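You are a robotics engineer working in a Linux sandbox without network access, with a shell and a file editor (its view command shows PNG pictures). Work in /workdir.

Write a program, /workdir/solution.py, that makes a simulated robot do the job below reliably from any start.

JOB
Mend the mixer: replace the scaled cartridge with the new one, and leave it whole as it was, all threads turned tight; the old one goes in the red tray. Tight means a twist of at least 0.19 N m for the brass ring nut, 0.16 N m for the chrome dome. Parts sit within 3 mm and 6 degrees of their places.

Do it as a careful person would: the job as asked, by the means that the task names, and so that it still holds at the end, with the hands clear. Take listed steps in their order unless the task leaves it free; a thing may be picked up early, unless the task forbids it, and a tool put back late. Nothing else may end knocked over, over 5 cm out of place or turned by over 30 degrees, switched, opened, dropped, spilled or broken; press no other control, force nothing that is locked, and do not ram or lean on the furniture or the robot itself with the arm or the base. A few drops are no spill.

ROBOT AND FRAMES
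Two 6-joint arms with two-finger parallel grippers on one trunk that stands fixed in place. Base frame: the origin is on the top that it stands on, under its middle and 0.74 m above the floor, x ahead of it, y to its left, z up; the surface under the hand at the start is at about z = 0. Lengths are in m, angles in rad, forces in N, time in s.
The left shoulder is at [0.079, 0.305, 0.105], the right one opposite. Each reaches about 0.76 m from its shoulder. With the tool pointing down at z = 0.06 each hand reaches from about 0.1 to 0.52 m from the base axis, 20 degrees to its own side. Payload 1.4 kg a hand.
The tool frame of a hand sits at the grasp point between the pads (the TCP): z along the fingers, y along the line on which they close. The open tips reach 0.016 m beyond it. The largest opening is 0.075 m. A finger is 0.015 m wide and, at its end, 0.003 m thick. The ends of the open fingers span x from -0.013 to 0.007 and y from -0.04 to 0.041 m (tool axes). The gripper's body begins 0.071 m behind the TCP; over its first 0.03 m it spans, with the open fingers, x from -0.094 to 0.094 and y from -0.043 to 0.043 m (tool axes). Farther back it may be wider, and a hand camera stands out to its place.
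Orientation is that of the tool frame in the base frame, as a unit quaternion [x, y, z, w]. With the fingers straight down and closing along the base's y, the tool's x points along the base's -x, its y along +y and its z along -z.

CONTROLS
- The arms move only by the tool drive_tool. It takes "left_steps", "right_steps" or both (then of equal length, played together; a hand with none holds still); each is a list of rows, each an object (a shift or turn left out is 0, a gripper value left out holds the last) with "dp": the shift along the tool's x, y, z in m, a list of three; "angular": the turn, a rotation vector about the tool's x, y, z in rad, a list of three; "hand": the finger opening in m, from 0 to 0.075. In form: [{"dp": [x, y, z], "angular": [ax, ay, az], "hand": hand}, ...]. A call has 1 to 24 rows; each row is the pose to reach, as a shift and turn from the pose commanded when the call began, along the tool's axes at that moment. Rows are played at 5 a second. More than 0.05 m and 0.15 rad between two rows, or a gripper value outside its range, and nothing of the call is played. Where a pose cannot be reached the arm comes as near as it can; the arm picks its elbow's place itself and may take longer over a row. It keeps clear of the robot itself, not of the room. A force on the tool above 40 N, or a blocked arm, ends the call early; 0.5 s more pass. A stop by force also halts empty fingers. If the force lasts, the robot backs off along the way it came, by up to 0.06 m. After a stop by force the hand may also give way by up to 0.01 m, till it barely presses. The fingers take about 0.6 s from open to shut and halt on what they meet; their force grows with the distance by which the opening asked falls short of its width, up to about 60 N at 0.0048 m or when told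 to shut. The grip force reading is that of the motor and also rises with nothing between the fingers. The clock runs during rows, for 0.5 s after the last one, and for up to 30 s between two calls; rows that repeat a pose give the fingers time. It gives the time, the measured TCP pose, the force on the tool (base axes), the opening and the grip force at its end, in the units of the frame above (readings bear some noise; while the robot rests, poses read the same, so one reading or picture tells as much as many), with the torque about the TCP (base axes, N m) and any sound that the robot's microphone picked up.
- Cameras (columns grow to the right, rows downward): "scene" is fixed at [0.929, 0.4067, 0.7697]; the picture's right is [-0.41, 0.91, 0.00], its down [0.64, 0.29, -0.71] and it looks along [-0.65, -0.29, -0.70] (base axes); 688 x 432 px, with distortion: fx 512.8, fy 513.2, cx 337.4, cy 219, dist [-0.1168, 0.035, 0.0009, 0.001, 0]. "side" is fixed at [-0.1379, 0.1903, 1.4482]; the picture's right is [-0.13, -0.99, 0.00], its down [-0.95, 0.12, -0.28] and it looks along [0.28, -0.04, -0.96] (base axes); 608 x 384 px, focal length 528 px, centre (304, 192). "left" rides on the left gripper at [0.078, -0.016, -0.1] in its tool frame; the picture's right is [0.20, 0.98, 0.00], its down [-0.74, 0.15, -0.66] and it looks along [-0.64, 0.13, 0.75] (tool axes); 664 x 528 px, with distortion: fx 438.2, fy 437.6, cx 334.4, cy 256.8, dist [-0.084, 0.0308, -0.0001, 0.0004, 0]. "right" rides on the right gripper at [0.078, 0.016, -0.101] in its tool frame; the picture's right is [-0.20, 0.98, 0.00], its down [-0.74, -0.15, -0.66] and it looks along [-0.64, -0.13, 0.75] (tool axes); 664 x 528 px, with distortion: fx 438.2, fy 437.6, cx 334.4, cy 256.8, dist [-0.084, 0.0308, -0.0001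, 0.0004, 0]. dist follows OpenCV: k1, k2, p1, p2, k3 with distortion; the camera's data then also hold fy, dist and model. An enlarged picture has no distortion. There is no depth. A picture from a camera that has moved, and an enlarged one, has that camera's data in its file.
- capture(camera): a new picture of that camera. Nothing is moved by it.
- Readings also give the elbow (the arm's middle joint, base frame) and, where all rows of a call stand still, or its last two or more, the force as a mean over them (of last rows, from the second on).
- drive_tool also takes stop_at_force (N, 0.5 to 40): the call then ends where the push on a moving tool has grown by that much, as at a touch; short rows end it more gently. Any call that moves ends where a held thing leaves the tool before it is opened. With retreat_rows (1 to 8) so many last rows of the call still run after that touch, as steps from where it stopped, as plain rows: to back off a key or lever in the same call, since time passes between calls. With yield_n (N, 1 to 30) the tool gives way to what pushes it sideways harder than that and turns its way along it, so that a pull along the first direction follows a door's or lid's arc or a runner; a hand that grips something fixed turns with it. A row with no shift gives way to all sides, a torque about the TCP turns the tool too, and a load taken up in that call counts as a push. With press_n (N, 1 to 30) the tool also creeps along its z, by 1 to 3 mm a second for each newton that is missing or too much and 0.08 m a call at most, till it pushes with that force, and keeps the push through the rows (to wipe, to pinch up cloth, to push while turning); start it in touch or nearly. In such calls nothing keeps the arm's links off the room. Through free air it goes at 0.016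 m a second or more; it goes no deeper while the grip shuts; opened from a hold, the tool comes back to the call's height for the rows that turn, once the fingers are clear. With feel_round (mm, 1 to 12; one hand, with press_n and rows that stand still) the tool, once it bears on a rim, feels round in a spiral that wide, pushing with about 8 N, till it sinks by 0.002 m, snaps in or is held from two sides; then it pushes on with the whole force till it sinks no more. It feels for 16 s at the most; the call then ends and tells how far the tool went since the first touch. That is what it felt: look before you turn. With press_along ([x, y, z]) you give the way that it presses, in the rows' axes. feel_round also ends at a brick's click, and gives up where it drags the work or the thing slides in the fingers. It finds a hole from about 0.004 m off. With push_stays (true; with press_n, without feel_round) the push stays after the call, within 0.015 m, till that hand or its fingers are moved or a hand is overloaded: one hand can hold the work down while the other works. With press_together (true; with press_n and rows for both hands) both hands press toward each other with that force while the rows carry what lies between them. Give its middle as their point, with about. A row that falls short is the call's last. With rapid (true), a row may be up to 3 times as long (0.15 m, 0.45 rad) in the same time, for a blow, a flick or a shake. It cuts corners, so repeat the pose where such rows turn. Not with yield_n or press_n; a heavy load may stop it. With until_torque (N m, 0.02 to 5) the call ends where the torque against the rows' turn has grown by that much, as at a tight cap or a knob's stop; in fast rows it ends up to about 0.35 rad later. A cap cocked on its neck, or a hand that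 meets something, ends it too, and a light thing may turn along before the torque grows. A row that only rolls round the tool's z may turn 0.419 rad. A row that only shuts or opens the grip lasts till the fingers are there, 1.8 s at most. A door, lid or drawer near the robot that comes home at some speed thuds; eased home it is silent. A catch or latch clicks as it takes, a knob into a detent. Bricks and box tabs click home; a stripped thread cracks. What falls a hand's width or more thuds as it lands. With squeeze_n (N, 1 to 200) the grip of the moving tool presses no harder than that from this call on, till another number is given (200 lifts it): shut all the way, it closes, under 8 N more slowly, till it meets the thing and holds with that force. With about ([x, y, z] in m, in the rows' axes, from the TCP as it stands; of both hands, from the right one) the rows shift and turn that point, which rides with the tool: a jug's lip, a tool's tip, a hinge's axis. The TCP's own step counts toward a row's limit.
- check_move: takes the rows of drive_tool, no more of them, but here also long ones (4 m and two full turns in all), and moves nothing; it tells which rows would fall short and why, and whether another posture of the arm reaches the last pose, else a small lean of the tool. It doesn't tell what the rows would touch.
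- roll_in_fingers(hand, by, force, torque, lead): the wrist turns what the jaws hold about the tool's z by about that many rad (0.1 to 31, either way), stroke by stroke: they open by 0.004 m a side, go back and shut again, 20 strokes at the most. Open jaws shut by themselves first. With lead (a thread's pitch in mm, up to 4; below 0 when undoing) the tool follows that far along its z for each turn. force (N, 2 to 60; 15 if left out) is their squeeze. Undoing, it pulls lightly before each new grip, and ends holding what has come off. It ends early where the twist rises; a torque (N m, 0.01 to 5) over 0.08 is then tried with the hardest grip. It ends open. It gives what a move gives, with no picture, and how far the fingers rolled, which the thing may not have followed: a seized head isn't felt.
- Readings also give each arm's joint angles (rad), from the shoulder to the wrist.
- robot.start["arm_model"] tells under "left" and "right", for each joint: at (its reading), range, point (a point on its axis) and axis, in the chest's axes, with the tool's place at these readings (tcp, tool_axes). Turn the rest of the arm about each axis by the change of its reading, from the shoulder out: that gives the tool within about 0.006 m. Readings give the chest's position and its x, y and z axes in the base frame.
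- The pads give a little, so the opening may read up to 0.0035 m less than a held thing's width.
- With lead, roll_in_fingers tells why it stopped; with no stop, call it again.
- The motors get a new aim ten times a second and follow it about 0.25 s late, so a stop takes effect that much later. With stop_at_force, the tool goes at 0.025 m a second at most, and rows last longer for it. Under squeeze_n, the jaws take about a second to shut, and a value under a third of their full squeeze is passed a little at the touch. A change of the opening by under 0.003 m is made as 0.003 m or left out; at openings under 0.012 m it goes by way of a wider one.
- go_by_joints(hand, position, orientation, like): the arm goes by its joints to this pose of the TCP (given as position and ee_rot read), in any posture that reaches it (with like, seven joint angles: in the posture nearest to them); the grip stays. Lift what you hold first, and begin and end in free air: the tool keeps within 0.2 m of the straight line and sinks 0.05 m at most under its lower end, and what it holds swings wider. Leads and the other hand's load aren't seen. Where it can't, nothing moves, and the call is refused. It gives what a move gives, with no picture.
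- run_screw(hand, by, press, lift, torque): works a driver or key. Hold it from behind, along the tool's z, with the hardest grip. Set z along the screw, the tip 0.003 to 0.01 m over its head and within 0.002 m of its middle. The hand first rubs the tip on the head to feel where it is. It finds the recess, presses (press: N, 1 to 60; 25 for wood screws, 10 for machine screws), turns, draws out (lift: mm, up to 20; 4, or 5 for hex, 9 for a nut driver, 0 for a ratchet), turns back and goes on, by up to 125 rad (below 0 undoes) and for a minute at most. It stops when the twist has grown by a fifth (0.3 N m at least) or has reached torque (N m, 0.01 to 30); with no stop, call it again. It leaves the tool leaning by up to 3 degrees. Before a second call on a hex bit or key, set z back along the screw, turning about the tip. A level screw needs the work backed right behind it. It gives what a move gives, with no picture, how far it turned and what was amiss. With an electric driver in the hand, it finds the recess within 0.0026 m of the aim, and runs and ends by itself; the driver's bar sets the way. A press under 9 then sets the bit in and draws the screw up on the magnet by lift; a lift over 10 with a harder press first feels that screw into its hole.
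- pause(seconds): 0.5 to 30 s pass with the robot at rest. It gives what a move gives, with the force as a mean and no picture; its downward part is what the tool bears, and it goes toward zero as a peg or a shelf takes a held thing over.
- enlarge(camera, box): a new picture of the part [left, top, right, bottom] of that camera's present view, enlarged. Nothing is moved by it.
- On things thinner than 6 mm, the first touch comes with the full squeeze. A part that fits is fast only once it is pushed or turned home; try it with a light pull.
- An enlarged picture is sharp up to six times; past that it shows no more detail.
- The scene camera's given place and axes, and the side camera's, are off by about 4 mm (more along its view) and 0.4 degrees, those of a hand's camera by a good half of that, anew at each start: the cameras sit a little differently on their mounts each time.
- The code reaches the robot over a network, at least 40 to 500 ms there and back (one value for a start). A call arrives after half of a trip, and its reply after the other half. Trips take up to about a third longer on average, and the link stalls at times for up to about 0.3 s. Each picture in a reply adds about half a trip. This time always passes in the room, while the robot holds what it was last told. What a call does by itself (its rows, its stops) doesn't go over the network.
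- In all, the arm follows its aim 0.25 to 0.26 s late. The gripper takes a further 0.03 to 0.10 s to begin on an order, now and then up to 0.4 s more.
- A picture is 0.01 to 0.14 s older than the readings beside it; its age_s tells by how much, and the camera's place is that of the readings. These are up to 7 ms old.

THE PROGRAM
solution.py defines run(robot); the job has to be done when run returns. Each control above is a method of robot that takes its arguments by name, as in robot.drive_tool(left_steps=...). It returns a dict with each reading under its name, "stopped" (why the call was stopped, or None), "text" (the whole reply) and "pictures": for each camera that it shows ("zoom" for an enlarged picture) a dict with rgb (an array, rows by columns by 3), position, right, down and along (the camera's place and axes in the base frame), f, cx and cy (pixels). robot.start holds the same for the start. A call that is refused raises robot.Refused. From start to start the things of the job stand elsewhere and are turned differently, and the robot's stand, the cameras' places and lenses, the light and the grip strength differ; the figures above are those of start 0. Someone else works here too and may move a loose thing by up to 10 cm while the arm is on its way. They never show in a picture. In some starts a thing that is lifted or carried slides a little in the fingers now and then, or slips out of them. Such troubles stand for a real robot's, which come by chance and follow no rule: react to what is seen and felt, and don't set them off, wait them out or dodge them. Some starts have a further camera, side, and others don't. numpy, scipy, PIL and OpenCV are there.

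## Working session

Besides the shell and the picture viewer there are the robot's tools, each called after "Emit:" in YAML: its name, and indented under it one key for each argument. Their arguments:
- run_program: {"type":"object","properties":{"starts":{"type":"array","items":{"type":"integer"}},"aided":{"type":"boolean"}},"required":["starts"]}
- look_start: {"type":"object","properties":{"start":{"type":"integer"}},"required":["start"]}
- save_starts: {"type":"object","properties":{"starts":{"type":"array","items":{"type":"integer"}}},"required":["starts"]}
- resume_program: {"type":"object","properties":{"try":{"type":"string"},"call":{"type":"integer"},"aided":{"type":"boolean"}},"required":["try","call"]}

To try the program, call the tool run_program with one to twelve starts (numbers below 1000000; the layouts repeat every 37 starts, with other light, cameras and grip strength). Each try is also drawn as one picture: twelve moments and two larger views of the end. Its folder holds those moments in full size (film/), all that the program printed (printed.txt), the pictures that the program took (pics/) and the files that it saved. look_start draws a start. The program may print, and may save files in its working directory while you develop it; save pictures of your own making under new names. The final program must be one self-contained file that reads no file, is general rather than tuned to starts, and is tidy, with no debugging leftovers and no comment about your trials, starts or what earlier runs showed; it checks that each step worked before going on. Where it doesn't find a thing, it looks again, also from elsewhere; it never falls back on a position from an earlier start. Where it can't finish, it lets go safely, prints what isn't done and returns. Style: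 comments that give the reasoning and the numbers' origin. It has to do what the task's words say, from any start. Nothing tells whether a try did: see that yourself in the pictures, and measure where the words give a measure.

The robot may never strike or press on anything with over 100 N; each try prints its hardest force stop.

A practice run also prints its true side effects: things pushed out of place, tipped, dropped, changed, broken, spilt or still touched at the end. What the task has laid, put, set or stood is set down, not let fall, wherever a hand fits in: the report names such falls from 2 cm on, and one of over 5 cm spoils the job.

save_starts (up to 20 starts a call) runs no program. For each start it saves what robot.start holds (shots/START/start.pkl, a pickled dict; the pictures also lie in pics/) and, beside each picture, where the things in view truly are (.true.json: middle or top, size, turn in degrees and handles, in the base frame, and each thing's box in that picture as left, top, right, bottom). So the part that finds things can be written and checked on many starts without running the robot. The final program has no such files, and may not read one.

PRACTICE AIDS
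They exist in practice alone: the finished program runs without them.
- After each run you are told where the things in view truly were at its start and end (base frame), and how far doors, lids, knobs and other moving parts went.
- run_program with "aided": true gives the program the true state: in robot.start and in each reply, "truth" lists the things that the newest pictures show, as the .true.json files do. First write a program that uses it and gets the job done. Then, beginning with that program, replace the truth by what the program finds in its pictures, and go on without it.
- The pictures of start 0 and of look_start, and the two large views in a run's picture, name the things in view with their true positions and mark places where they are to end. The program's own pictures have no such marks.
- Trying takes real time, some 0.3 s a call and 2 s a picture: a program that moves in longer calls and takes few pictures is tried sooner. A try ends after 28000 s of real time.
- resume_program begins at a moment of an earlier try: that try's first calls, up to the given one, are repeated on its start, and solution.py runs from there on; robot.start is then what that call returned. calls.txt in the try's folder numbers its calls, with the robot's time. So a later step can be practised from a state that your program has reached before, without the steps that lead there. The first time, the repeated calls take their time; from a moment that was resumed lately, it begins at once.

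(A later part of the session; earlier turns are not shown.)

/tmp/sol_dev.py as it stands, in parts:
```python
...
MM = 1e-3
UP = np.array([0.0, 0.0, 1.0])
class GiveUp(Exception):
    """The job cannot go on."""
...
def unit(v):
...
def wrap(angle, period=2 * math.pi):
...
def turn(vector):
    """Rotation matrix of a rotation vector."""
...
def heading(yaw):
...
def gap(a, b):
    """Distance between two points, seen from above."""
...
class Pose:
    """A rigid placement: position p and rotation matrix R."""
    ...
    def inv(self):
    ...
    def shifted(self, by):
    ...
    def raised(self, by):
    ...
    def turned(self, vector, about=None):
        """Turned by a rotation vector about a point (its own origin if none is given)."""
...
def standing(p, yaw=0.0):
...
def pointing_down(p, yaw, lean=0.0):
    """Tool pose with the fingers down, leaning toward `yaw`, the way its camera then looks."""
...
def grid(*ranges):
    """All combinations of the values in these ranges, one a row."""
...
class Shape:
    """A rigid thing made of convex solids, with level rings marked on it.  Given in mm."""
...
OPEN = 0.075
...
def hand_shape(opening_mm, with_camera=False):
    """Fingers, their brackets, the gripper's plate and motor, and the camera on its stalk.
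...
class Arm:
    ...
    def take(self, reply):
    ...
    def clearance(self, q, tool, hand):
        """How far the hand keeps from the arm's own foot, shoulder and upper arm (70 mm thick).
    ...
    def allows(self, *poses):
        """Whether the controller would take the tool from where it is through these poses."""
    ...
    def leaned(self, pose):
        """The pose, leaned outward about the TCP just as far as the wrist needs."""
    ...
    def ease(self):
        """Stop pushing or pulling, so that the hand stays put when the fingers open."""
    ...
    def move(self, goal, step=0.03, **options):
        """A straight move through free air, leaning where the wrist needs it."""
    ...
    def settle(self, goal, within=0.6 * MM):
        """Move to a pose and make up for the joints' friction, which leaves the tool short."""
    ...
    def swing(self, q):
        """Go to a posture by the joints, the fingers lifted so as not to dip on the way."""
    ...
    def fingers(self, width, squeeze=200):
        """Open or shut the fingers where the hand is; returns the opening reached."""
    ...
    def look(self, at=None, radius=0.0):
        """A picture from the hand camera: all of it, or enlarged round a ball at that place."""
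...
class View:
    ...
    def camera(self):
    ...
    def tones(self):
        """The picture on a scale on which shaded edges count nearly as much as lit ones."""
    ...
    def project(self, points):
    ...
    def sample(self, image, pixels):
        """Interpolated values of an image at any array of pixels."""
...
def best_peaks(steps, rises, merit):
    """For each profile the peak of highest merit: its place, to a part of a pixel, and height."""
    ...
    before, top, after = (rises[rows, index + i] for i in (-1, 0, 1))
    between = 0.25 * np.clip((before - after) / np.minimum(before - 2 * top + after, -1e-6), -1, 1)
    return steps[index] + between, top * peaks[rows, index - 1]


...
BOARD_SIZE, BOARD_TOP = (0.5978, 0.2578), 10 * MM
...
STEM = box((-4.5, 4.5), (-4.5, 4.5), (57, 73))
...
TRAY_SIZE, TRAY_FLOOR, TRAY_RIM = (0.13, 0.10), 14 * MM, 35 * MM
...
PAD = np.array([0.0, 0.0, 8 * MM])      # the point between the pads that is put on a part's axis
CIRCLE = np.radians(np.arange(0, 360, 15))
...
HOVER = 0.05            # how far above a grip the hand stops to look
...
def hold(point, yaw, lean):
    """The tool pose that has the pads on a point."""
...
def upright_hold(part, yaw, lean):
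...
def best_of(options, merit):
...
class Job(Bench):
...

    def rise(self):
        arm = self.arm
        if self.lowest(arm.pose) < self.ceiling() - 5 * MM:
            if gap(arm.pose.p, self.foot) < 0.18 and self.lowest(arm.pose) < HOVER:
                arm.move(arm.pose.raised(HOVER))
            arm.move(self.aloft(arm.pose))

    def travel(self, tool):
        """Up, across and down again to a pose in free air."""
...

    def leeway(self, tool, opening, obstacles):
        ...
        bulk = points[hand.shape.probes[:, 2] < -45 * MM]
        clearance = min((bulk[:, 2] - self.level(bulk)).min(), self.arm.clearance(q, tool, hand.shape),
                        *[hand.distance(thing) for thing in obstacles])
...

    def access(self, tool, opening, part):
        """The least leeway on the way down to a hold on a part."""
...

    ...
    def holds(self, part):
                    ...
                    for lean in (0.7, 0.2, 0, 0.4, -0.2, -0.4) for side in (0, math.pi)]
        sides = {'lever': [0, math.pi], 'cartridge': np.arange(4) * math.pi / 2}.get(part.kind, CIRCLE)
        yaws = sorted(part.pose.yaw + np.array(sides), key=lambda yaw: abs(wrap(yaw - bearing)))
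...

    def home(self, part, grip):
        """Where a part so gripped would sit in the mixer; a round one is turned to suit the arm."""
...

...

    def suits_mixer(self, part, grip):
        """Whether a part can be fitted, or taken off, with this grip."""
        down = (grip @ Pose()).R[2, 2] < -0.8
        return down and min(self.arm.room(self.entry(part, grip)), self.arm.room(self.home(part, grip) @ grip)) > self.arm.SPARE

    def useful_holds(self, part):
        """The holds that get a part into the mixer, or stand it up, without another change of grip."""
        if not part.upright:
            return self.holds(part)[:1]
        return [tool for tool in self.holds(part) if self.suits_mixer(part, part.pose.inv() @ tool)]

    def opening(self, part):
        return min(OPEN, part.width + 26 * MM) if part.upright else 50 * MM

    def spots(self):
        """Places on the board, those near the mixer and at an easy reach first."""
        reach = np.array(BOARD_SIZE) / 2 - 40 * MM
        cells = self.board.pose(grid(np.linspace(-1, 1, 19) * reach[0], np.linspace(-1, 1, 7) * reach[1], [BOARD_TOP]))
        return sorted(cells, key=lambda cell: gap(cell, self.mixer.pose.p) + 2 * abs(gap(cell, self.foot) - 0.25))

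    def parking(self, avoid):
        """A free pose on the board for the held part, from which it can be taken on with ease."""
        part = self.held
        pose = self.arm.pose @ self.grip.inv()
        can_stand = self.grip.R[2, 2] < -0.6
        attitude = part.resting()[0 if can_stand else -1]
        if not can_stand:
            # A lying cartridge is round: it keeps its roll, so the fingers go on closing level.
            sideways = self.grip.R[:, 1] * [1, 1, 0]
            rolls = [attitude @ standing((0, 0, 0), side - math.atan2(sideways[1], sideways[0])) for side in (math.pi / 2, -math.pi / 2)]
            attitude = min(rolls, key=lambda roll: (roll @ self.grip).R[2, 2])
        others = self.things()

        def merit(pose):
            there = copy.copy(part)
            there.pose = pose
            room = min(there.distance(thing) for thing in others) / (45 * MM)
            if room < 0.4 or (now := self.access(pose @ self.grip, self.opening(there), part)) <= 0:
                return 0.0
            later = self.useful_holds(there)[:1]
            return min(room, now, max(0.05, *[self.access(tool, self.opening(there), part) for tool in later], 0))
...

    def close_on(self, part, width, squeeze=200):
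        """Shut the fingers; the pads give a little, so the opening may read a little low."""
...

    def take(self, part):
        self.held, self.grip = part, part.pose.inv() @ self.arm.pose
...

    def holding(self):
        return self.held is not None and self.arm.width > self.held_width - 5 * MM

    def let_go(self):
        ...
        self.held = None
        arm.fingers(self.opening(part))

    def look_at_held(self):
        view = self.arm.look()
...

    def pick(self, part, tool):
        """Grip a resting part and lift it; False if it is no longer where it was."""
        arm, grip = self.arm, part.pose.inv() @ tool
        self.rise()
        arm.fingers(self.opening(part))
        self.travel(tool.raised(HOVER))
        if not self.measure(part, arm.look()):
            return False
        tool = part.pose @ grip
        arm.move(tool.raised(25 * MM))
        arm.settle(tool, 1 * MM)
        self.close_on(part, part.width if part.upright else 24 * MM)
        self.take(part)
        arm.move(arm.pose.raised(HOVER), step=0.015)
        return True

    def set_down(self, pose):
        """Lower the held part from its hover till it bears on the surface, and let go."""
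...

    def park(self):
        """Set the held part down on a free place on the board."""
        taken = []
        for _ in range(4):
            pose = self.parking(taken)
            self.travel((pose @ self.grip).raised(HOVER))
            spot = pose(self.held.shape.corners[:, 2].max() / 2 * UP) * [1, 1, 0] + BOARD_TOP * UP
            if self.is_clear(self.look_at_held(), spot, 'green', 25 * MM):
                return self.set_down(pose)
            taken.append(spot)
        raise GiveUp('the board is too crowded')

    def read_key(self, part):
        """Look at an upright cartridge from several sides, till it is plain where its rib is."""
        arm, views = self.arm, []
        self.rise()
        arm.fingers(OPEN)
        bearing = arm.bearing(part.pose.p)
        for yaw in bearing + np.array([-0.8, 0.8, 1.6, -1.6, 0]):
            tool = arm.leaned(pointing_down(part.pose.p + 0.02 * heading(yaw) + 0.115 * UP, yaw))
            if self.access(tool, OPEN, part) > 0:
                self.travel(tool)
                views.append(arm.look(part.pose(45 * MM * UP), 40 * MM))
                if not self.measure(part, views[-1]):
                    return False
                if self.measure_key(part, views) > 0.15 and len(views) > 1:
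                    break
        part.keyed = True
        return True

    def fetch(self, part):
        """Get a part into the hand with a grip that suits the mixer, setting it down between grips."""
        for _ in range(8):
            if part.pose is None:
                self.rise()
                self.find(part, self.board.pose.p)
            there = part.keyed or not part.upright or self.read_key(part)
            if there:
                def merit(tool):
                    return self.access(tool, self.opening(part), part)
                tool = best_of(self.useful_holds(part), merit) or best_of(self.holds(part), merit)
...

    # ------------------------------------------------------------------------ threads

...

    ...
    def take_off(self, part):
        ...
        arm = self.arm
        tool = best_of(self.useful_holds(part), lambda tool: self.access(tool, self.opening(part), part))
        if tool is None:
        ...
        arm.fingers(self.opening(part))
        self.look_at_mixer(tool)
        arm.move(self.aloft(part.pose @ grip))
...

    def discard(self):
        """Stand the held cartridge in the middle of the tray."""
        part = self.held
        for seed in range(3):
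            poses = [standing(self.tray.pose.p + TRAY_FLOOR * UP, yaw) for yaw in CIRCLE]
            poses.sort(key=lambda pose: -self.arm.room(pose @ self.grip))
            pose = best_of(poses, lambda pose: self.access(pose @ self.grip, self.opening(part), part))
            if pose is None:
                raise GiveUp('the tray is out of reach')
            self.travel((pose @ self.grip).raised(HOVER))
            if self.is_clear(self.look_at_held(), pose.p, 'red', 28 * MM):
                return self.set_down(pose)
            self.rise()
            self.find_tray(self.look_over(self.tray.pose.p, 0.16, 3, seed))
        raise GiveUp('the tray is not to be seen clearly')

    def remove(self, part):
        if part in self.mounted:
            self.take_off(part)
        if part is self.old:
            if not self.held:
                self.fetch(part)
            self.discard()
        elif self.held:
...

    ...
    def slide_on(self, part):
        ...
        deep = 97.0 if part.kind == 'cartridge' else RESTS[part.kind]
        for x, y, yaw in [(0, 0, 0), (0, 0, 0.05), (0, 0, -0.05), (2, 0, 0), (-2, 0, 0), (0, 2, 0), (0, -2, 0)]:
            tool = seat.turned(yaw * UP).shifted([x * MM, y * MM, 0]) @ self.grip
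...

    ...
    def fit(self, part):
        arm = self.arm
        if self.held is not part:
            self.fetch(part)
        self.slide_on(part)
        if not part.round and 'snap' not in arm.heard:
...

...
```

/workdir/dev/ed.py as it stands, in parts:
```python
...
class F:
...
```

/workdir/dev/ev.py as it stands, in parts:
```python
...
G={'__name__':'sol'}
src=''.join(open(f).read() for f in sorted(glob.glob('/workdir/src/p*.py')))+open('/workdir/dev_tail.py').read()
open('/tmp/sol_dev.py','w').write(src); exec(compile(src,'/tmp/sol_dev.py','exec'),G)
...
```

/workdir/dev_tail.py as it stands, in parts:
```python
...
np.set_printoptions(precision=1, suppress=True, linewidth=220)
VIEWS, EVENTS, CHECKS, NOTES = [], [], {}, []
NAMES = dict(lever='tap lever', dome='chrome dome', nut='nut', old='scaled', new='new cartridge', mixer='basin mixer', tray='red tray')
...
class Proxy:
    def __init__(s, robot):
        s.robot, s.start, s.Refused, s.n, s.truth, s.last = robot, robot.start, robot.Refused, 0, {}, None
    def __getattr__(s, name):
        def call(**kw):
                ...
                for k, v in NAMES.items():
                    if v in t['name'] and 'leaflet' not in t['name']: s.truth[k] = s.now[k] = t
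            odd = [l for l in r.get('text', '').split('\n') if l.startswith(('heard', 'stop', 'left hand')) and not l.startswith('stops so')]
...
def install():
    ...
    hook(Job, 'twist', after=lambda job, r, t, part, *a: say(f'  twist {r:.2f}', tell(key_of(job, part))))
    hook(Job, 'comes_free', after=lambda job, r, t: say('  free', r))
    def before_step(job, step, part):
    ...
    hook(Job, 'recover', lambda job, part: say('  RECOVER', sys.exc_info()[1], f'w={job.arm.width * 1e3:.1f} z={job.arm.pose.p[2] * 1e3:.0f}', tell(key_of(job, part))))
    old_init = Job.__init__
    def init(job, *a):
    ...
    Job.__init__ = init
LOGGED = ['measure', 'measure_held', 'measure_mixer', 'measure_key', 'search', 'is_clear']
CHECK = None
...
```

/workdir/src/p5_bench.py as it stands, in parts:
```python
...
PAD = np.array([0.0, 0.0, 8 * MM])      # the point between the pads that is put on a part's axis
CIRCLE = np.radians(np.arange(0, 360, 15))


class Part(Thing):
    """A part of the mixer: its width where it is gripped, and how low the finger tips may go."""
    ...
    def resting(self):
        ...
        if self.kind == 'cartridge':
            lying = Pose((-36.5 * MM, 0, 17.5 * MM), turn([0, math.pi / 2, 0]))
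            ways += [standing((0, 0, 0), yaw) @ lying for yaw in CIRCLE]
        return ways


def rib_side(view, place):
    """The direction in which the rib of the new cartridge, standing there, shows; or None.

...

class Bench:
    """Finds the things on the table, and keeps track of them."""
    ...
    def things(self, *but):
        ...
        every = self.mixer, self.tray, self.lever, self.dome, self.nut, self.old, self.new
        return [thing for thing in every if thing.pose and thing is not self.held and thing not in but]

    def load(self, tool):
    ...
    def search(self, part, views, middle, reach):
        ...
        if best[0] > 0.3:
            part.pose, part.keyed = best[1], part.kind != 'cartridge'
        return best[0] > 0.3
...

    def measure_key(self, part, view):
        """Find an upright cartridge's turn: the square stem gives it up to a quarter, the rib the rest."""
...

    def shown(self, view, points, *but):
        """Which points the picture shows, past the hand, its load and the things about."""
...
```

```bash
cd /workdir/dev; python - <<'E'
from ed import F
with F('p5') as f:
    f.between('def rib_side','class Bench:','''def flanks(view, place):
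    """Both sides of the outline of the new cartridge standing there: their yaws, and radii in mm."""
    red, _, blue = view.tones.transpose(2, 0, 1)
    toward, radii = view.camera.p - place, np.arange(15.5, 22, 0.25)
    grazing = math.acos(min(17.5 * MM / gap(view.camera.p, place), 1))
    for yaw in math.atan2(toward[1], toward[0]) + np.array([-grazing, grazing]):
        points = place + (radii[:, None, None] * heading(yaw) + np.arange(8, 33)[:, None] * UP) * MM
        drops = -np.gradient(view.sample(blue - red, view.project(points)).mean(1))[None]
        yield yaw, best_peaks(radii, drops, (drops > 0.4 * drops.max()) * radii)[0][0]


''')
    f.between("    def measure_key","    def shown",'''    def measure_stem(self, part, view):
        """Find an upright cartridge's turn, up to a quarter, from its square stem."""
        poses = [standing(part.pose.p, part.pose.yaw + yaw) for yaw in np.radians(np.arange(-44, 46, 2))]
        shifts = level_shifts(2 * MM, 0.5 * MM)
        stem = scan([view], Shape(STEM), poses, shifts, 0.5 * MM, self.things(part))[0][1]
        part.pose = standing(part.pose.p, stem.yaw)

''')
    f.sub("part.pose, part.keyed = best[1], part.kind != 'cartridge'","part.pose, part.keyed = best[1], part is not self.new")
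with F('p1') as f:
    f.sub("between = 0.25 * np.clip(","between = (steps[1] - steps[0]) / 2 * np.clip(")
with F('p6') as f:
    f.between("    def rise(self):","    def travel(",'''    def rise(self):
        arm = self.arm
        if gap(arm.pose.p, self.foot) < 0.18 and self.lowest(arm.pose) < HOVER / 2:
            arm.move(arm.pose.raised(HOVER))
        if self.lowest(arm.pose) < self.ceiling() - 5 * MM:
            arm.move(self.aloft(arm.pose))

''')
    f.sub("self.arm.clearance(q, tool, hand.shape),","self.arm.clearance(q, tool, hand.shape) - 6 * MM,")
    f.between("    def access(self","    def home(self",'''    def way_up(self, tool):
        """Poses along the way from a hold up to where the hand can swing."""
        hover = self.arm.leaned(tool.raised(HOVER))
        aloft = self.aloft(hover)
        return [tool, tool.toward(hover, 0.5), *[self.arm.leaned(hover.toward(aloft, k / 3)) for k in range(4)]]

    def access(self, tool, part, opening=None):
        """The least leeway on the way down to a hold on a part."""
        obstacles = self.things(part, *[self.mixer, *self.mounted] * (part in self.mounted))
        opening = opening or part.opening(self.grip if part is self.held else part.pose.inv() @ tool)
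        leeway = self.leeway(tool, opening, obstacles)
        if leeway <= 0:
            return leeway
        return min(leeway, *[self.leeway(pose, opening, obstacles) for pose in self.way_up(tool)[1:]])

    def is_allowed(self, tool):
        """Near the foot, the controller has the last word on whether the hand may go down."""
        return gap(tool.p, self.foot) > 0.22 or self.arm.allows(*self.way_up(tool)[::-1])

    # ------------------------------------------------------------------------ choosing grips

    def holds(self, part):
        """The ways to grip a part where it is, the better ones first."""
        if not part.upright:
            # In a tight spot the hand may come askew and tilted; the pads then square the part up.
            axis, body = part.pose.R[:, 2], part.pose(16 * MM * UP)
            return [hold(body, math.atan2(-axis[1], -axis[0]) + end + askew, lean).turned(tilt * axis, body)
                    for askew in (0, 0.25, -0.25, 0.42, -0.42) for tilt in (0, 0.28, -0.28)
                    for lean in (0, 0.38, -0.3) for end in (0, math.pi)]
        bearing = self.arm.bearing(part.pose.p)
        sides = {'lever': [0, math.pi], 'cartridge': np.arange(4) * math.pi / 2}.get(part.kind, CIRCLE)
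        yaws = sorted(part.pose.yaw + np.array(sides), key=lambda yaw: abs(wrap(yaw - bearing)))
        return [upright_hold(part, yaw, lean) for lean in (0.35, 0.5, 0.2, 0, -0.2) for yaw in yaws]

''')
    f.between("    def suits_mixer(","    def close_on(",'''    def suits_mixer(self, part, grip):
        """Whether a part can be fitted, or taken off, with this grip."""
        home = self.home(part, grip) @ grip
        hand = Thing('hand', hand_shape(round(part.width / MM)), home)
        return (grip.R[2, 2] < -0.8 and part.width_at(grip) == part.width
                and min(self.arm.room(self.entry(part, grip)), self.arm.room(home)) > self.arm.SPARE
                and all(hand.distance(thing) > 0 for thing in [self.mixer, *self.mounted] if thing is not part))

    def useful_holds(self, part):
        """The holds that get a part into the mixer, or stand it up, without another change of grip."""
        if part.upright:
            return (tool for tool in self.holds(part) if self.suits_mixer(part, part.pose.inv() @ tool))
        # Slanting by 45 degrees from the stem's end, a grip on the neck suits both ways of resting.
        axis = part.pose.R[:, 2]
        return iter([hold(part.pose(50 * MM * UP), math.atan2(-axis[1], -axis[0]), 0.8)])

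    def best_hold(self, part):
        def merit(tool):
            access = self.access(tool, part)
            return access if access > 0 and self.is_allowed(tool) else 0.0
        tool = best_of(self.useful_holds(part), merit) or best_of(self.holds(part), merit)
        if tool is None:
            raise GiveUp(f'the {part.name} lies where the hand cannot get at it')
        return tool

    def attitude(self):
        """How the held part is best set down, with its middle over the origin."""
        if self.grip.R[2, 2] < -0.6 or self.held.kind != 'cartridge':
            return Pose()
        # A lying cartridge is round: it keeps its roll, so that the fingers go on closing level.
        across = math.atan2(self.grip.R[1, 1], self.grip.R[0, 1])
        rolls = [LYING @ standing((0, 0, 0), side - across) for side in (math.pi / 2, -math.pi / 2)]
        return min(rolls, key=lambda roll: (roll @ self.grip).R[2, 2])

    def turns_at(self, spot):
        """Poses for the held part at a spot, those first that are easiest on the wrist."""
        poses = [standing(spot, yaw) @ self.attitude() for yaw in CIRCLE]
        return sorted(poses, key=lambda pose: -self.arm.room(pose @ self.grip))

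    def spots(self, avoid):
        """Free places on the board; first those with most room, near the mixer and at an easy reach."""
        reach = np.array(BOARD_SIZE) / 2 - 40 * MM
        cells = self.board.pose(grid(np.linspace(-1, 1, 19) * reach[0], np.linspace(-1, 1, 7) * reach[1], [BOARD_TOP]))
        taken = np.concatenate([thing.pose(thing.shape.probes) for thing in self.things()] + [np.reshape(avoid, (-1, 3))])
        room = np.linalg.norm((cells[:, None] - taken)[..., :2], axis=2).min(1)
        cost = [0.5 * gap(cell, self.mixer.pose.p) + abs(gap(cell, self.foot) - 0.27) for cell in cells]
        order = np.argsort(cost - 3 * np.minimum(room, 0.08))
        return cells[order][room[order] > 45 * MM]

    def parking(self, avoid):
        """A free pose on the board for the held part, from which it can be taken on with ease."""
        part, others = self.held, self.things()

        def merit(pose):
            there = copy.copy(part)
            there.pose = pose
            room = min(there.distance(thing) for thing in others) / (45 * MM)
            if room < 0.4 or (now := self.access(pose @ self.grip, part)) <= 0:
                return 0.0
            later = next(self.useful_holds(there), None)
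            return min(room, now, max(0.05, self.access(later, there) if later else 0))
        pose = best_of((pose for spot in self.spots(avoid) for pose in self.turns_at(spot)[:12]), merit)
        if pose is None:
            raise GiveUp(f'there is no free place for the {part.name}')
        return pose

    # ------------------------------------------------------------------------ picking and placing

''')
    f.between("    def take(self, part):","    def holding(",'''    def take(self, part, grip):
        """Note a part as held.  The pads have centred it, and turned its axis into their plane."""
        pose, pad = grip.inv(), grip.inv()(grip(PAD) * UP)
        axis = pose.R[:, 2]
        pose = pose.turned(math.asin(axis[1]) * unit(np.cross([0, 1, 0], axis)), pad).shifted([0, -pad[1], 0])
        self.held, self.grip = part, pose.inv()
        if part in self.mounted:
            self.mounted.remove(part)

''')
    f.sub("arm.fingers(self.opening(part))\n\n    def look_at_held","arm.fingers(part.opening(self.grip))\n\n    def look_at_held")
    f.between("    def pick(self","    def set_down(",'''    def pick(self, part, tool):
        """Grip a resting part and lift it; False if it is no longer where it was."""
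        arm, grip = self.arm, part.pose.inv() @ tool
        self.rise()
        arm.fingers(part.opening(grip))
        self.travel(tool.raised(HOVER))
        if not self.measure(part, arm.look()):
            return False
        tool = part.pose @ grip
        arm.move(tool.raised(25 * MM))
        arm.settle(tool, 1 * MM)
        self.close_on(part, part.width_at(grip))
        self.take(part, part.pose.inv() @ arm.pose)
        arm.move(arm.pose.raised(HOVER), step=0.015)
        return True

''')
    f.between("    def park(self):","    # ------------------------------------------------------------------------ threads",'''    def park(self):
        """Set the held part down on a free place on the board."""
        taken = []
        for _ in range(5):
            pose = self.parking(taken)
            spot = pose(self.held.shape.corners[:, 2].max() / 2 * UP) * [1, 1, 0] + BOARD_TOP * UP
            if self.is_allowed(pose @ self.grip):
                self.travel((pose @ self.grip).raised(HOVER))
                if self.is_clear(self.look_at_held(), spot):
                    return self.set_down(pose)
            taken.append(spot)
        raise GiveUp('the board is too crowded')

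    def inspect(self, part, yaws):
        """Enlarged pictures of an upright cartridge from these sides; None once it is not there."""
        arm = self.arm
        for yaw in sorted(yaws, key=lambda yaw: abs(wrap(yaw - arm.bearing(part.pose.p)))):
            tool = arm.leaned(pointing_down(part.pose.p + 0.02 * heading(yaw) + 0.115 * UP, yaw))
            if self.access(tool, part, OPEN) > 0:
                self.travel(tool)
                view = arm.look(part.pose(45 * MM * UP), 40 * MM)
                yield view if self.measure(part, view) else None

    def read_key(self, part):
        """Find how an upright cartridge is turned; False if it is no longer where it was.

        The rib is square to the stem, and seen side-on it widens the outline by over 1 mm.
        """
        self.rise()
        self.arm.fingers(OPEN)
        view = next(self.inspect(part, CIRCLE), None)
        if view is None:
            return False
        self.measure_stem(part, view)
        sides = part.pose.yaw + QUARTERS
        radii = np.full(4, np.nan)
        for view in self.inspect(part, sides):
            if view is None:
                return False
            self.measure_stem(part, view)
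            for yaw, radius in flanks(view, part.pose.p):
                radii[np.argmin(np.abs(wrap(sides - yaw)))] = radius
            if np.diff(np.sort(radii))[-1] > 0.6:
                break
        # A side that could not be seen counts as half a rib.  The rib is a quarter turn from +x.
        quarter = np.argmax(np.nan_to_num(radii, nan=18.2)) - 1
        part.pose, part.keyed = part.pose.turned(QUARTERS[quarter] * UP), True
        return True

    def pick_up(self, part):
        """Get a part into the hand from wherever it rests, with the most useful grip there is."""
        for _ in range(4):
            if part.pose and (part.keyed or not part.upright or self.read_key(part)):
                if self.pick(part, self.best_hold(part)):
                    return
            self.rise()
            self.find(part, part.middle if part.pose else self.board.pose.p)
        raise GiveUp(f'the {part.name} is never where it was seen')

    def fetch(self, part):
        """Get a part into the hand with a grip that suits the mixer, setting it down between grips."""
        for _ in range(6):
            if not self.held:
                self.pick_up(part)
            if part.keyed and self.suits_mixer(part, self.grip):
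                return
            self.park()
        raise GiveUp(f'the {part.name} cannot be got into the hand the right way')

''')
    f.sub('''                self.take(part)
                self.grip = grip
                return''','''                return self.take(part, grip)''')
    f.sub('''        self.take(part)
        self.grip = grip
''','''        self.take(part, grip)
''')
    f.between("        tool = best_of(self.useful_holds(part), lambda tool","        self.look_at_mixer(tool)",'''        tool = self.best_hold(part)
        grip = part.pose.inv() @ tool
        self.rise()
        arm.fingers(part.opening(grip))
''')
    f.between("    def discard(self):","    def remove(",'''    def discard(self):
        """Set the held cartridge down in the middle of the tray."""
        part, moved = self.held, True
        for seed in range(4):
            poses = self.turns_at(self.tray.pose.p + TRAY_FLOOR * UP)
            pose = best_of(poses, lambda pose: self.access(pose @ self.grip, part))
            if pose is None:
                raise GiveUp('the tray is out of reach')
            self.travel((pose @ self.grip).raised(HOVER))
            if self.tray_stayed(self.look_at_held()) or not moved:
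                return self.set_down(pose)
            self.rise()
            before = self.tray.pose.p
            self.find_tray(self.look_over(before, 0.16, 3, seed))
            moved = gap(before, self.tray.pose.p) > 10 * MM
        raise GiveUp('the tray is never where it was seen')

''')
    f.sub('''            if not self.held:
                self.fetch(part)
            self.discard()''','''            if not self.held:
                self.pick_up(part)
            self.discard()''')
    f.sub("for x, y, yaw in [(0, 0, 0), (0, 0, 0.05), (0, 0, -0.05), (2, 0, 0), (-2, 0, 0), (0, 2, 0), (0, -2, 0)]:","for x, y, yaw in [(0, 0, 0), (2, 0, 0), (-2, 0, 0), (0, 2, 0), (0, -2, 0), (0, 0, 0.06), (0, 0, -0.06)]:")
    f.sub('''        if self.held is not part:
            self.fetch(part)
        self.slide_on''','''        self.fetch(part)
        self.slide_on''')
with F('p5') as f:
    f.sub("CIRCLE = np.radians(np.arange(0, 360, 15))\n","CIRCLE = np.radians(np.arange(0, 360, 15))\nQUARTERS = CIRCLE[::6]\nLYING = Pose((-36.5 * MM, 0, 17.5 * MM), turn([0, math.pi / 2, 0]))    # a cartridge on its side\n")
    f.sub("            lying = Pose((-36.5 * MM, 0, 17.5 * MM), turn([0, math.pi / 2, 0]))\n","")
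    f.sub("yaw) @ lying for","yaw) @ LYING for")
    f.sub("every if thing.pose and thing is not self.held and thing not in but]","every if thing.pose and thing is not self.held\n                and all(thing.name != other.name for other in but)]")
with F('p6') as f:
    f.sub("'cartridge': np.arange(4) * math.pi / 2}","'cartridge': QUARTERS}")
with F('dev_tail.py') as f:
    f.sub("'measure_key', 'search', 'is_clear']","'measure_stem', 'search', 'is_clear', 'tray_stayed']")
    f.sub("if v in t['name'] and 'leaflet' not in t['name']: s.truth[k] = s.now[k] = t","""if v in t['name'] and 'leaflet' not in t['name'] and 'centre' in t:
                        o = s.truth.get(k); s.truth[k] = s.now[k] = t; d = o and np.array(t['centre']) - o['centre']
                        if o and JOB and np.linalg.norm(d) > 0.012 and getattr(JOB, k) is not JOB.held and getattr(JOB, k) not in JOB.mounted and k != s.was: say('  MOVED', k, d * 1e3, tell(k), 'hand', JOB.arm.pose.p * 1e3)
            s.was = JOB and key_of(JOB, JOB.held)""")
    f.sub("VIEWS, EVENTS, CHECKS, NOTES = [], [], {}, []","VIEWS, EVENTS, CHECKS, NOTES, JOB = [], [], {}, [], None")
    f.sub("s.n, s.truth, s.last = robot, robot.start, robot.Refused, 0, {}, None","s.n, s.truth, s.last, s.was = robot, robot.start, robot.Refused, 0, {}, None, None")
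    f.sub("    hook(Job, 'comes_free'","""    hook(Job, 'pick', lambda job, part, tool: say('  pick', key_of(job, part), 'pad', (part.pose.inv() @ tool)(PAD) * 1e3, 'z', (part.pose.inv() @ tool).R[:, 2] * 10, f'access {job.access(tool, part):.2f}'))
    hook(Job, 'read_key', after=lambda job, r, t, part: say('  key', r, mine(job, 'new'), tell('new')))
    hook(Job, 'comes_free'""")
    f.sub("    old_init = Job.__init__","""    global flanks
    old_flanks = flanks
    def flanks(*a):
        r = list(old_flanks(*a)); say('  flanks', np.array(r)[:, 1]); return r
    old_init = Job.__init__""")
E
cat > d11.py <<'E'
from ev import *
import time
for run in ('028_start18','028_start3','028_start7'):
    D=log(run); job=job_at(run,D['checks']['fit_new'][1]); arm=job.arm; p=job.new; arm.allows=lambda *a: True
    t=time.time(); T=job.best_hold(p); g=p.pose.inv()@T; print(run,g(PAD)*1e3,g.R[:,2],g.R[:,1],job.access(T,p),p.opening(g),time.time()-t)
    job.take(p,g); print('  ',job.grip(PAD)*1e3,job.grip.R[:,2],job.grip.R[:,1]); arm.width=0.035
    t=time.time(); P=job.parking([]); p.pose=P; job.held=None; print('  park',p.middle*1e3,P.R[:,2],time.time()-t)
    t=time.time(); T=job.best_hold(p); g=p.pose.inv()@T; print('  ',g(PAD)*1e3,g.R[:,2],job.access(T,p),time.time()-t)
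    job.take(p,g); arm.width=0.024; t=time.time(); P=job.parking([]); p.pose=P; print('  park',p.middle*1e3,P.R[:,2],(P@g).R[:,2],job.access(P@g,p),time.time()-t)
for run in ('027_start12','028_start32','028_start7'):
    D=log(run)
    for k in ('lever','dome','nut'):
        i=events(run,'measure_held',k)[0]; job,V,e=event(run,i)
        if k=='lever': poses={}
        for n,P in poses.items(): getattr(job,n).pose=P
        t=time.time(); poses[k]=job.parking([]); print(run,k,poses[k].p*1e3,round(poses[k].yaw,2),round(time.time()-t,1))
E
python d11.py
```

```text
028_start18 [ 0. -0. 16.] [0.96 0.07 0.29] [ 0.   -0.97  0.25] 0.7852293819356296 0.053937695013511686 0.4051234722137451
   [ 0.  0. 16.] [0.96 0.   0.3 ] [ 0. -1.  0.]
  park [249.87 -55.42  27.5 ] [-0.97 -0.26  0.  ] 0.4115941524505615
   [-0.  0. 50.] [ 0.7   0.   -0.72] 1.0 0.08592700958251953
  park [249.87 -55.42  46.5 ] [0. 0. 1.] [-0.6  -0.35 -0.72] 0.8838974047615245 0.46952080726623535
028_start3 [ 0. -0. 16.] [ 0.92 -0.17 -0.36] [-0.27 -0.93 -0.25] 0.8452214133604132 0.053937694515259094 0.5404262542724609
   [ 0. -0. 16.] [ 0.89 -0.26 -0.37] [-0.28 -0.96 -0.  ]
  park [216.87 351.5   27.5 ] [-0.5  -0.87  0.  ] 0.5091772079467773
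   [-0.  0. 50.] [ 0.67 -0.19 -0.72] 1.0 0.08657574653625488
  park [216.87 351.5   46.5 ] [0. 0. 1.] [-0.01 -0.7  -0.72] 1.0 0.7253389358520508
028_start7 [ 0. -0. 16.] [1. 0. 0.] [ 0. -1. -0.] 1.0 0.048 0.1742260456085205
   [ 0.  0. 16.] [1. 0. 0.] [ 0. -1. -0.]
  park [262.75  46.95  27.5 ] [-0.87 -0.5   0.  ] 0.178389310836792
   [ 0. -0. 50.] [ 0.7   0.   -0.72] 1.0 0.09238028526306152
  park [262.75  46.95  46.5 ] [0. 0. 1.] [ 0.49  0.49 -0.72] 1.0 0.5569486618041992
027_start12 lever [223.69  59.12  10.  ] 2.88 0.2
027_start12 dome [312.59  58.31  10.  ] 2.36 0.2
027_start12 nut [222.64 -55.94  10.  ] 2.36 1.8
028_start32 lever [229.05  71.03  10.  ] 2.88 0.1
028_start32 dome [317.94  72.62  10.  ] -0.26 2.1
028_start32 nut [372.54 332.55  10.  ] -2.88 1.1
028_start7 lever [262.56 133.25  10.  ] -2.88 0.1
028_start7 dome [351.52 104.67  10.  ] -0.79 0.1
028_start7 nut [232.17 478.38  10.  ] 0.79 1.0
```

```bash
cd /workdir && ls && wc -l src/*.py dev_tail.py && cat build.py && cat dev_tail.py
```

```text
build.py
c1.py
c2.py
c3.py
dev
dev_common.py
dev_tail.py
lib1.py
lib2.py
m.png
mk.py
mock.py
mont.py
old
pics
runs
shots
solution.py
src
start0
t1.py
tab.py
vis.py
x12.pkl
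x13.pkl
x14.pkl
   660 src/p1_base.py
    55 src/p2_views.py
   163 src/p3_calib.py
   145 src/p4_parts.py
   288 src/p5_bench.py
   587 src/p6_job.py
   133 dev_tail.py
  2031 total
"""build.py [final | RUN CHECKNAME]"""
import sys, glob, pickle, base64, zlib
src = ''.join(open(f).read() for f in sorted(glob.glob('/workdir/src/p*.py')))
if sys.argv[1:] != ['final']:
    tail = open('/workdir/dev_tail.py').read()
    if len(sys.argv) > 2:
        D = pickle.load(open(f'/workdir/runs/{sys.argv[1]}/log.pkl', 'rb')); n, S = D['checks'][sys.argv[2]]
        tail = tail.replace('CHECK = None', 'CHECK = ' + repr(base64.b64encode(zlib.compress(pickle.dumps(S))).decode())); print('resume at call', n)
    src += tail
compile(src, 'solution.py', 'exec'); open('/workdir/solution.py', 'w').write(src)


# ======== development harness
import sys, pickle, time, base64, zlib, traceback
np.set_printoptions(precision=1, suppress=True, linewidth=220)
VIEWS, EVENTS, CHECKS, NOTES, JOB = [], [], {}, [], None
NAMES = dict(lever='tap lever', dome='chrome dome', nut='nut', old='scaled', new='new cartridge', mixer='basin mixer', tray='red tray')
def say(*a):
    NOTES.append(f'[{P.n:3d}] ' + ' '.join(str(x) for x in a))
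class Proxy:
    def __init__(s, robot):
        s.robot, s.start, s.Refused, s.n, s.truth, s.last, s.was = robot, robot.start, robot.Refused, 0, {}, None, None
    def __getattr__(s, name):
        def call(**kw):
            r = getattr(s.robot, name)(**kw); s.n += 1; s.last = r
            s.now = {}
            for t in r.get('truth') or []:
                for k, v in NAMES.items():
                    if v in t['name'] and 'leaflet' not in t['name'] and 'centre' in t:
                        o = s.truth.get(k); s.truth[k] = s.now[k] = t; d = o and np.array(t['centre']) - o['centre']
                        if o and JOB and np.linalg.norm(d) > 0.012 and getattr(JOB, k) is not JOB.held and getattr(JOB, k) not in JOB.mounted and k != s.was: say('  MOVED', k, d * 1e3, tell(k), 'hand', JOB.arm.pose.p * 1e3)
            s.was = JOB and key_of(JOB, JOB.held)
            odd = [l for l in r.get('text', '').split('\n') if l.startswith(('heard', 'stop', 'left hand')) and not l.startswith('stops so')]
            if odd or r.get('stopped'): say('   !', *[o[:110] for o in odd or [r.get('stopped')]])
            return r
        return call
def plain(p): return None if p is None else (p.p.copy(), p.R.copy())
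def unplain(p): return None if p is None else Pose(*p)
KEYS = 'lever dome nut old new mixer tray'.split()
def key_of(job, t): return next((k for k in KEYS if getattr(job, k) is t), None)
def state(job):
    a = job.arm
    return dict(errors=a.errors.copy(), mount=plain(a.mount), given=plain(a.given_mount), white=a.white, aim=plain(a.aim), poses={k: plain(getattr(job, k).pose) for k in KEYS},
                mounted=[key_of(job, t) for t in job.mounted], held=key_of(job, job.held), grip=plain(job.grip), board=plain(job.board.pose) if job.board else None,
                keyed={k: getattr(job, k).keyed for k in KEYS[:5]}, held_width=getattr(job, 'held_width', 0), done=list(job.done), q=a.q, width=a.width)
def restore(job, S):
    a = job.arm
    a.errors, a.mount, a.given_mount, a.white, a.aim = S['errors'].copy(), unplain(S['mount']), unplain(S['given']), S['white'], unplain(S['aim'])
    for k in KEYS: getattr(job, k).pose = unplain(S['poses'][k])
    for k, v in S['keyed'].items(): getattr(job, k).keyed = v
    job.mounted = [getattr(job, k) for k in S['mounted']]; job.held = S['held'] and getattr(job, S['held']); job.grip = unplain(S['grip'])
    job.board = S['board'] and Landmark(BOARD_SIZE, BOARD_TOP, True, unplain(S['board'])); job.held_width = S['held_width']; job.done = list(S['done'])
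    a.q, a.width = S['q'], S['width']
def true_axis(k, T=None):
    t = (T or P.truth).get(k)
    if not t: return None
    c = np.array(t['centre']); c[2] = t['foot_top_z'][0]
    if k in ('lever', 'mixer'): c = c - (0.036 if k == 'lever' else 0.018) * heading(math.radians(t['yaw']))
    return c, t['yaw'], t['tilt']
def tell(k):
    a, m = true_axis(k), true_axis('mixer')
    if not a or not m: return '-'
    return f"true {k}{'' if k in P.now else '(old)'} d={(a[0] - m[0] * [1, 1, 0]) * 1e3} yaw={wrap(a[1] - m[1], 360):.0f} tilt={a[2]}"
def mine(job, k):
    t = getattr(job, k); pose = job.arm.pose @ job.grip.inv() if t is job.held else t.pose
    if pose is None or job.mixer.pose is None: return '-'
    m = true_axis('mixer'); rot = turn((math.radians(m[1]) - job.mixer.pose.yaw) * UP) if m else np.eye(3)
    return f"mine d={rot @ (pose.p - job.mixer.pose.p * [1, 1, 0]) * 1e3} yaw={math.degrees(wrap(pose.yaw - job.mixer.pose.yaw)):.0f} tilt={math.degrees(pose.tilt):.0f}"
SHARES = []
def hook(cls, name, before=None, after=None):
    old = getattr(cls, name)
    def new(self, *a, **kw):
        token = before(self, *a, **kw) if before else None
        r = old(self, *a, **kw)
        if after: after(self, r, token, *a, **kw)
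        return r
    setattr(cls, name, new)
def install():
    global refine
    old_refine = refine
    def logged_refine(*a, **kw):
        r = old_refine(*a, **kw); SHARES.append(round(float(r[1]), 2)); return r
    refine = logged_refine
    def after_look(arm, view, *a, **kw):
        pic = next(iter(P.last['pictures'].values())); pic = {k: v for k, v in pic.items() if k != 'rgb'}
        pic['png'] = cv2.imencode('.png', np.ascontiguousarray(view.rgb))[1].tobytes()
        view.index = len(VIEWS); VIEWS.append(dict(pic=pic, q=arm.q, width=arm.width, truth=P.last.get('truth'), call=P.n, tag=''))
    hook(Arm, 'look', after=after_look)
    def logger(name):
        def before(job, *a, **kw):
            SHARES.clear(); return state(job), time.process_time()
        def after(job, r, token, *a, **kw):
            views = [v for x in a for v in (x if isinstance(x, list) else [x]) if isinstance(v, View)]
            k = next((key_of(job, x) for x in a if isinstance(x, Thing)), None) or (key_of(job, job.held) if name == 'measure_held' else None)
            EVENTS.append(dict(name=name, part=k, before=token[0], after=state(job), views=[v.index for v in views], tools=[plain(v.tool) for v in views], result=r, truth=dict(P.now), call=P.n,
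                               args=[x for x in a if isinstance(x, (float, str, np.ndarray))]))
            if name == 'measure_mixer':
                d = job.mixer.pose.p - token[0]['poses']['mixer'][0]; more = f'moved {d * 1e3} z={job.mixer.pose.p[2] * 1e3:.1f}'
            else: more = f'{mine(job, k)} | {tell(k)}' if k else ''
            say(f'  e{len(EVENTS) - 1} {name}', k or '', f'v{views[-1].index}' if views else '', np.round(r, 2) if isinstance(r, float) else r, SHARES, more)
        return before, after
    for name in LOGGED: hook(Job, name, *logger(name))
    def before_press(arm, goal, *a, **kw):
        k = key_of(JOB, JOB.held)
        return f'{mine(JOB, k)} | {tell(k)}' if k else ''
    def after_press(arm, r, token, *a, **kw):
        k = key_of(JOB, JOB.held)
        say(f'  press from {token} -> short {r * 1e3:.1f} lag {(arm.pose.p[2] - arm.goal.p[2]) * 1e3:.1f} F={arm.force[2]} w={arm.width * 1e3:.1f}', tell(k) if k else '')
    hook(Arm, 'press', before_press, after_press)
    hook(Job, 'close_on', after=lambda job, r, t, part, *a: say(f'  closed w={job.arm.width * 1e3:.1f}', tell(key_of(job, part))))
    hook(Job, 'twist', after=lambda job, r, t, part, *a: say(f'  twist {r:.2f}', tell(key_of(job, part))))
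    hook(Job, 'pick', lambda job, part, tool: say('  pick', key_of(job, part), 'pad', (part.pose.inv() @ tool)(PAD) * 1e3, 'z', (part.pose.inv() @ tool).R[:, 2] * 10, f'access {job.access(tool, part):.2f}'))
    hook(Job, 'read_key', after=lambda job, r, t, part: say('  key', r, mine(job, 'new'), tell('new')))
    hook(Job, 'comes_free', after=lambda job, r, t: say('  free', r))
    def before_step(job, step, part):
        CHECKS[f'{step.__name__}_{key_of(job, part)}'] = (P.n, state(job)); say('==', step.__name__, part.name, f't={P.last.get("t") if P.last else 0} cpu={time.process_time():.0f}')
    hook(Job, 'persist', before_step)
    hook(Job, 'recover', lambda job, part: say('  RECOVER', sys.exc_info()[1], f'w={job.arm.width * 1e3:.1f} z={job.arm.pose.p[2] * 1e3:.0f}', tell(key_of(job, part))))
    global flanks
    old_flanks = flanks
    def flanks(*a):
        r = list(old_flanks(*a)); say('  flanks', np.array(r)[:, 1]); return r
    old_init = Job.__init__
    def init(job, *a):
        global JOB
        old_init(job, *a); JOB = job
        if CHECK: restore(job, pickle.loads(zlib.decompress(base64.b64decode(CHECK))))
    Job.__init__ = init
LOGGED = ['measure', 'measure_held', 'measure_mixer', 'measure_stem', 'search', 'is_clear', 'tray_stayed']
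CHECK = None
real_run = run
def run(robot):
    global P
    P = Proxy(robot); P.now = {}; install(); t0 = time.time()
    try:
        real_run(P)
    except BaseException as e:
        say('EXC', traceback.format_exc()[-1500:]); print('EXC', repr(e), NOTES[-2][:150] if len(NOTES) > 1 else '')
    finally:
        S = dict(robot.start); S['pictures'] = {k: v for k, v in S['pictures'].items() if k == 'left'}
        pickle.dump(dict(start=S, log=VIEWS, events=EVENTS, checks=CHECKS), open('log.pkl', 'wb'))
        open('notes.txt', 'w').write('\n'.join(NOTES) + '\n')
        print(f'calls {P.n} views {len(VIEWS)} real {time.time() - t0:.0f} cpu {time.process_time():.0f}')
```

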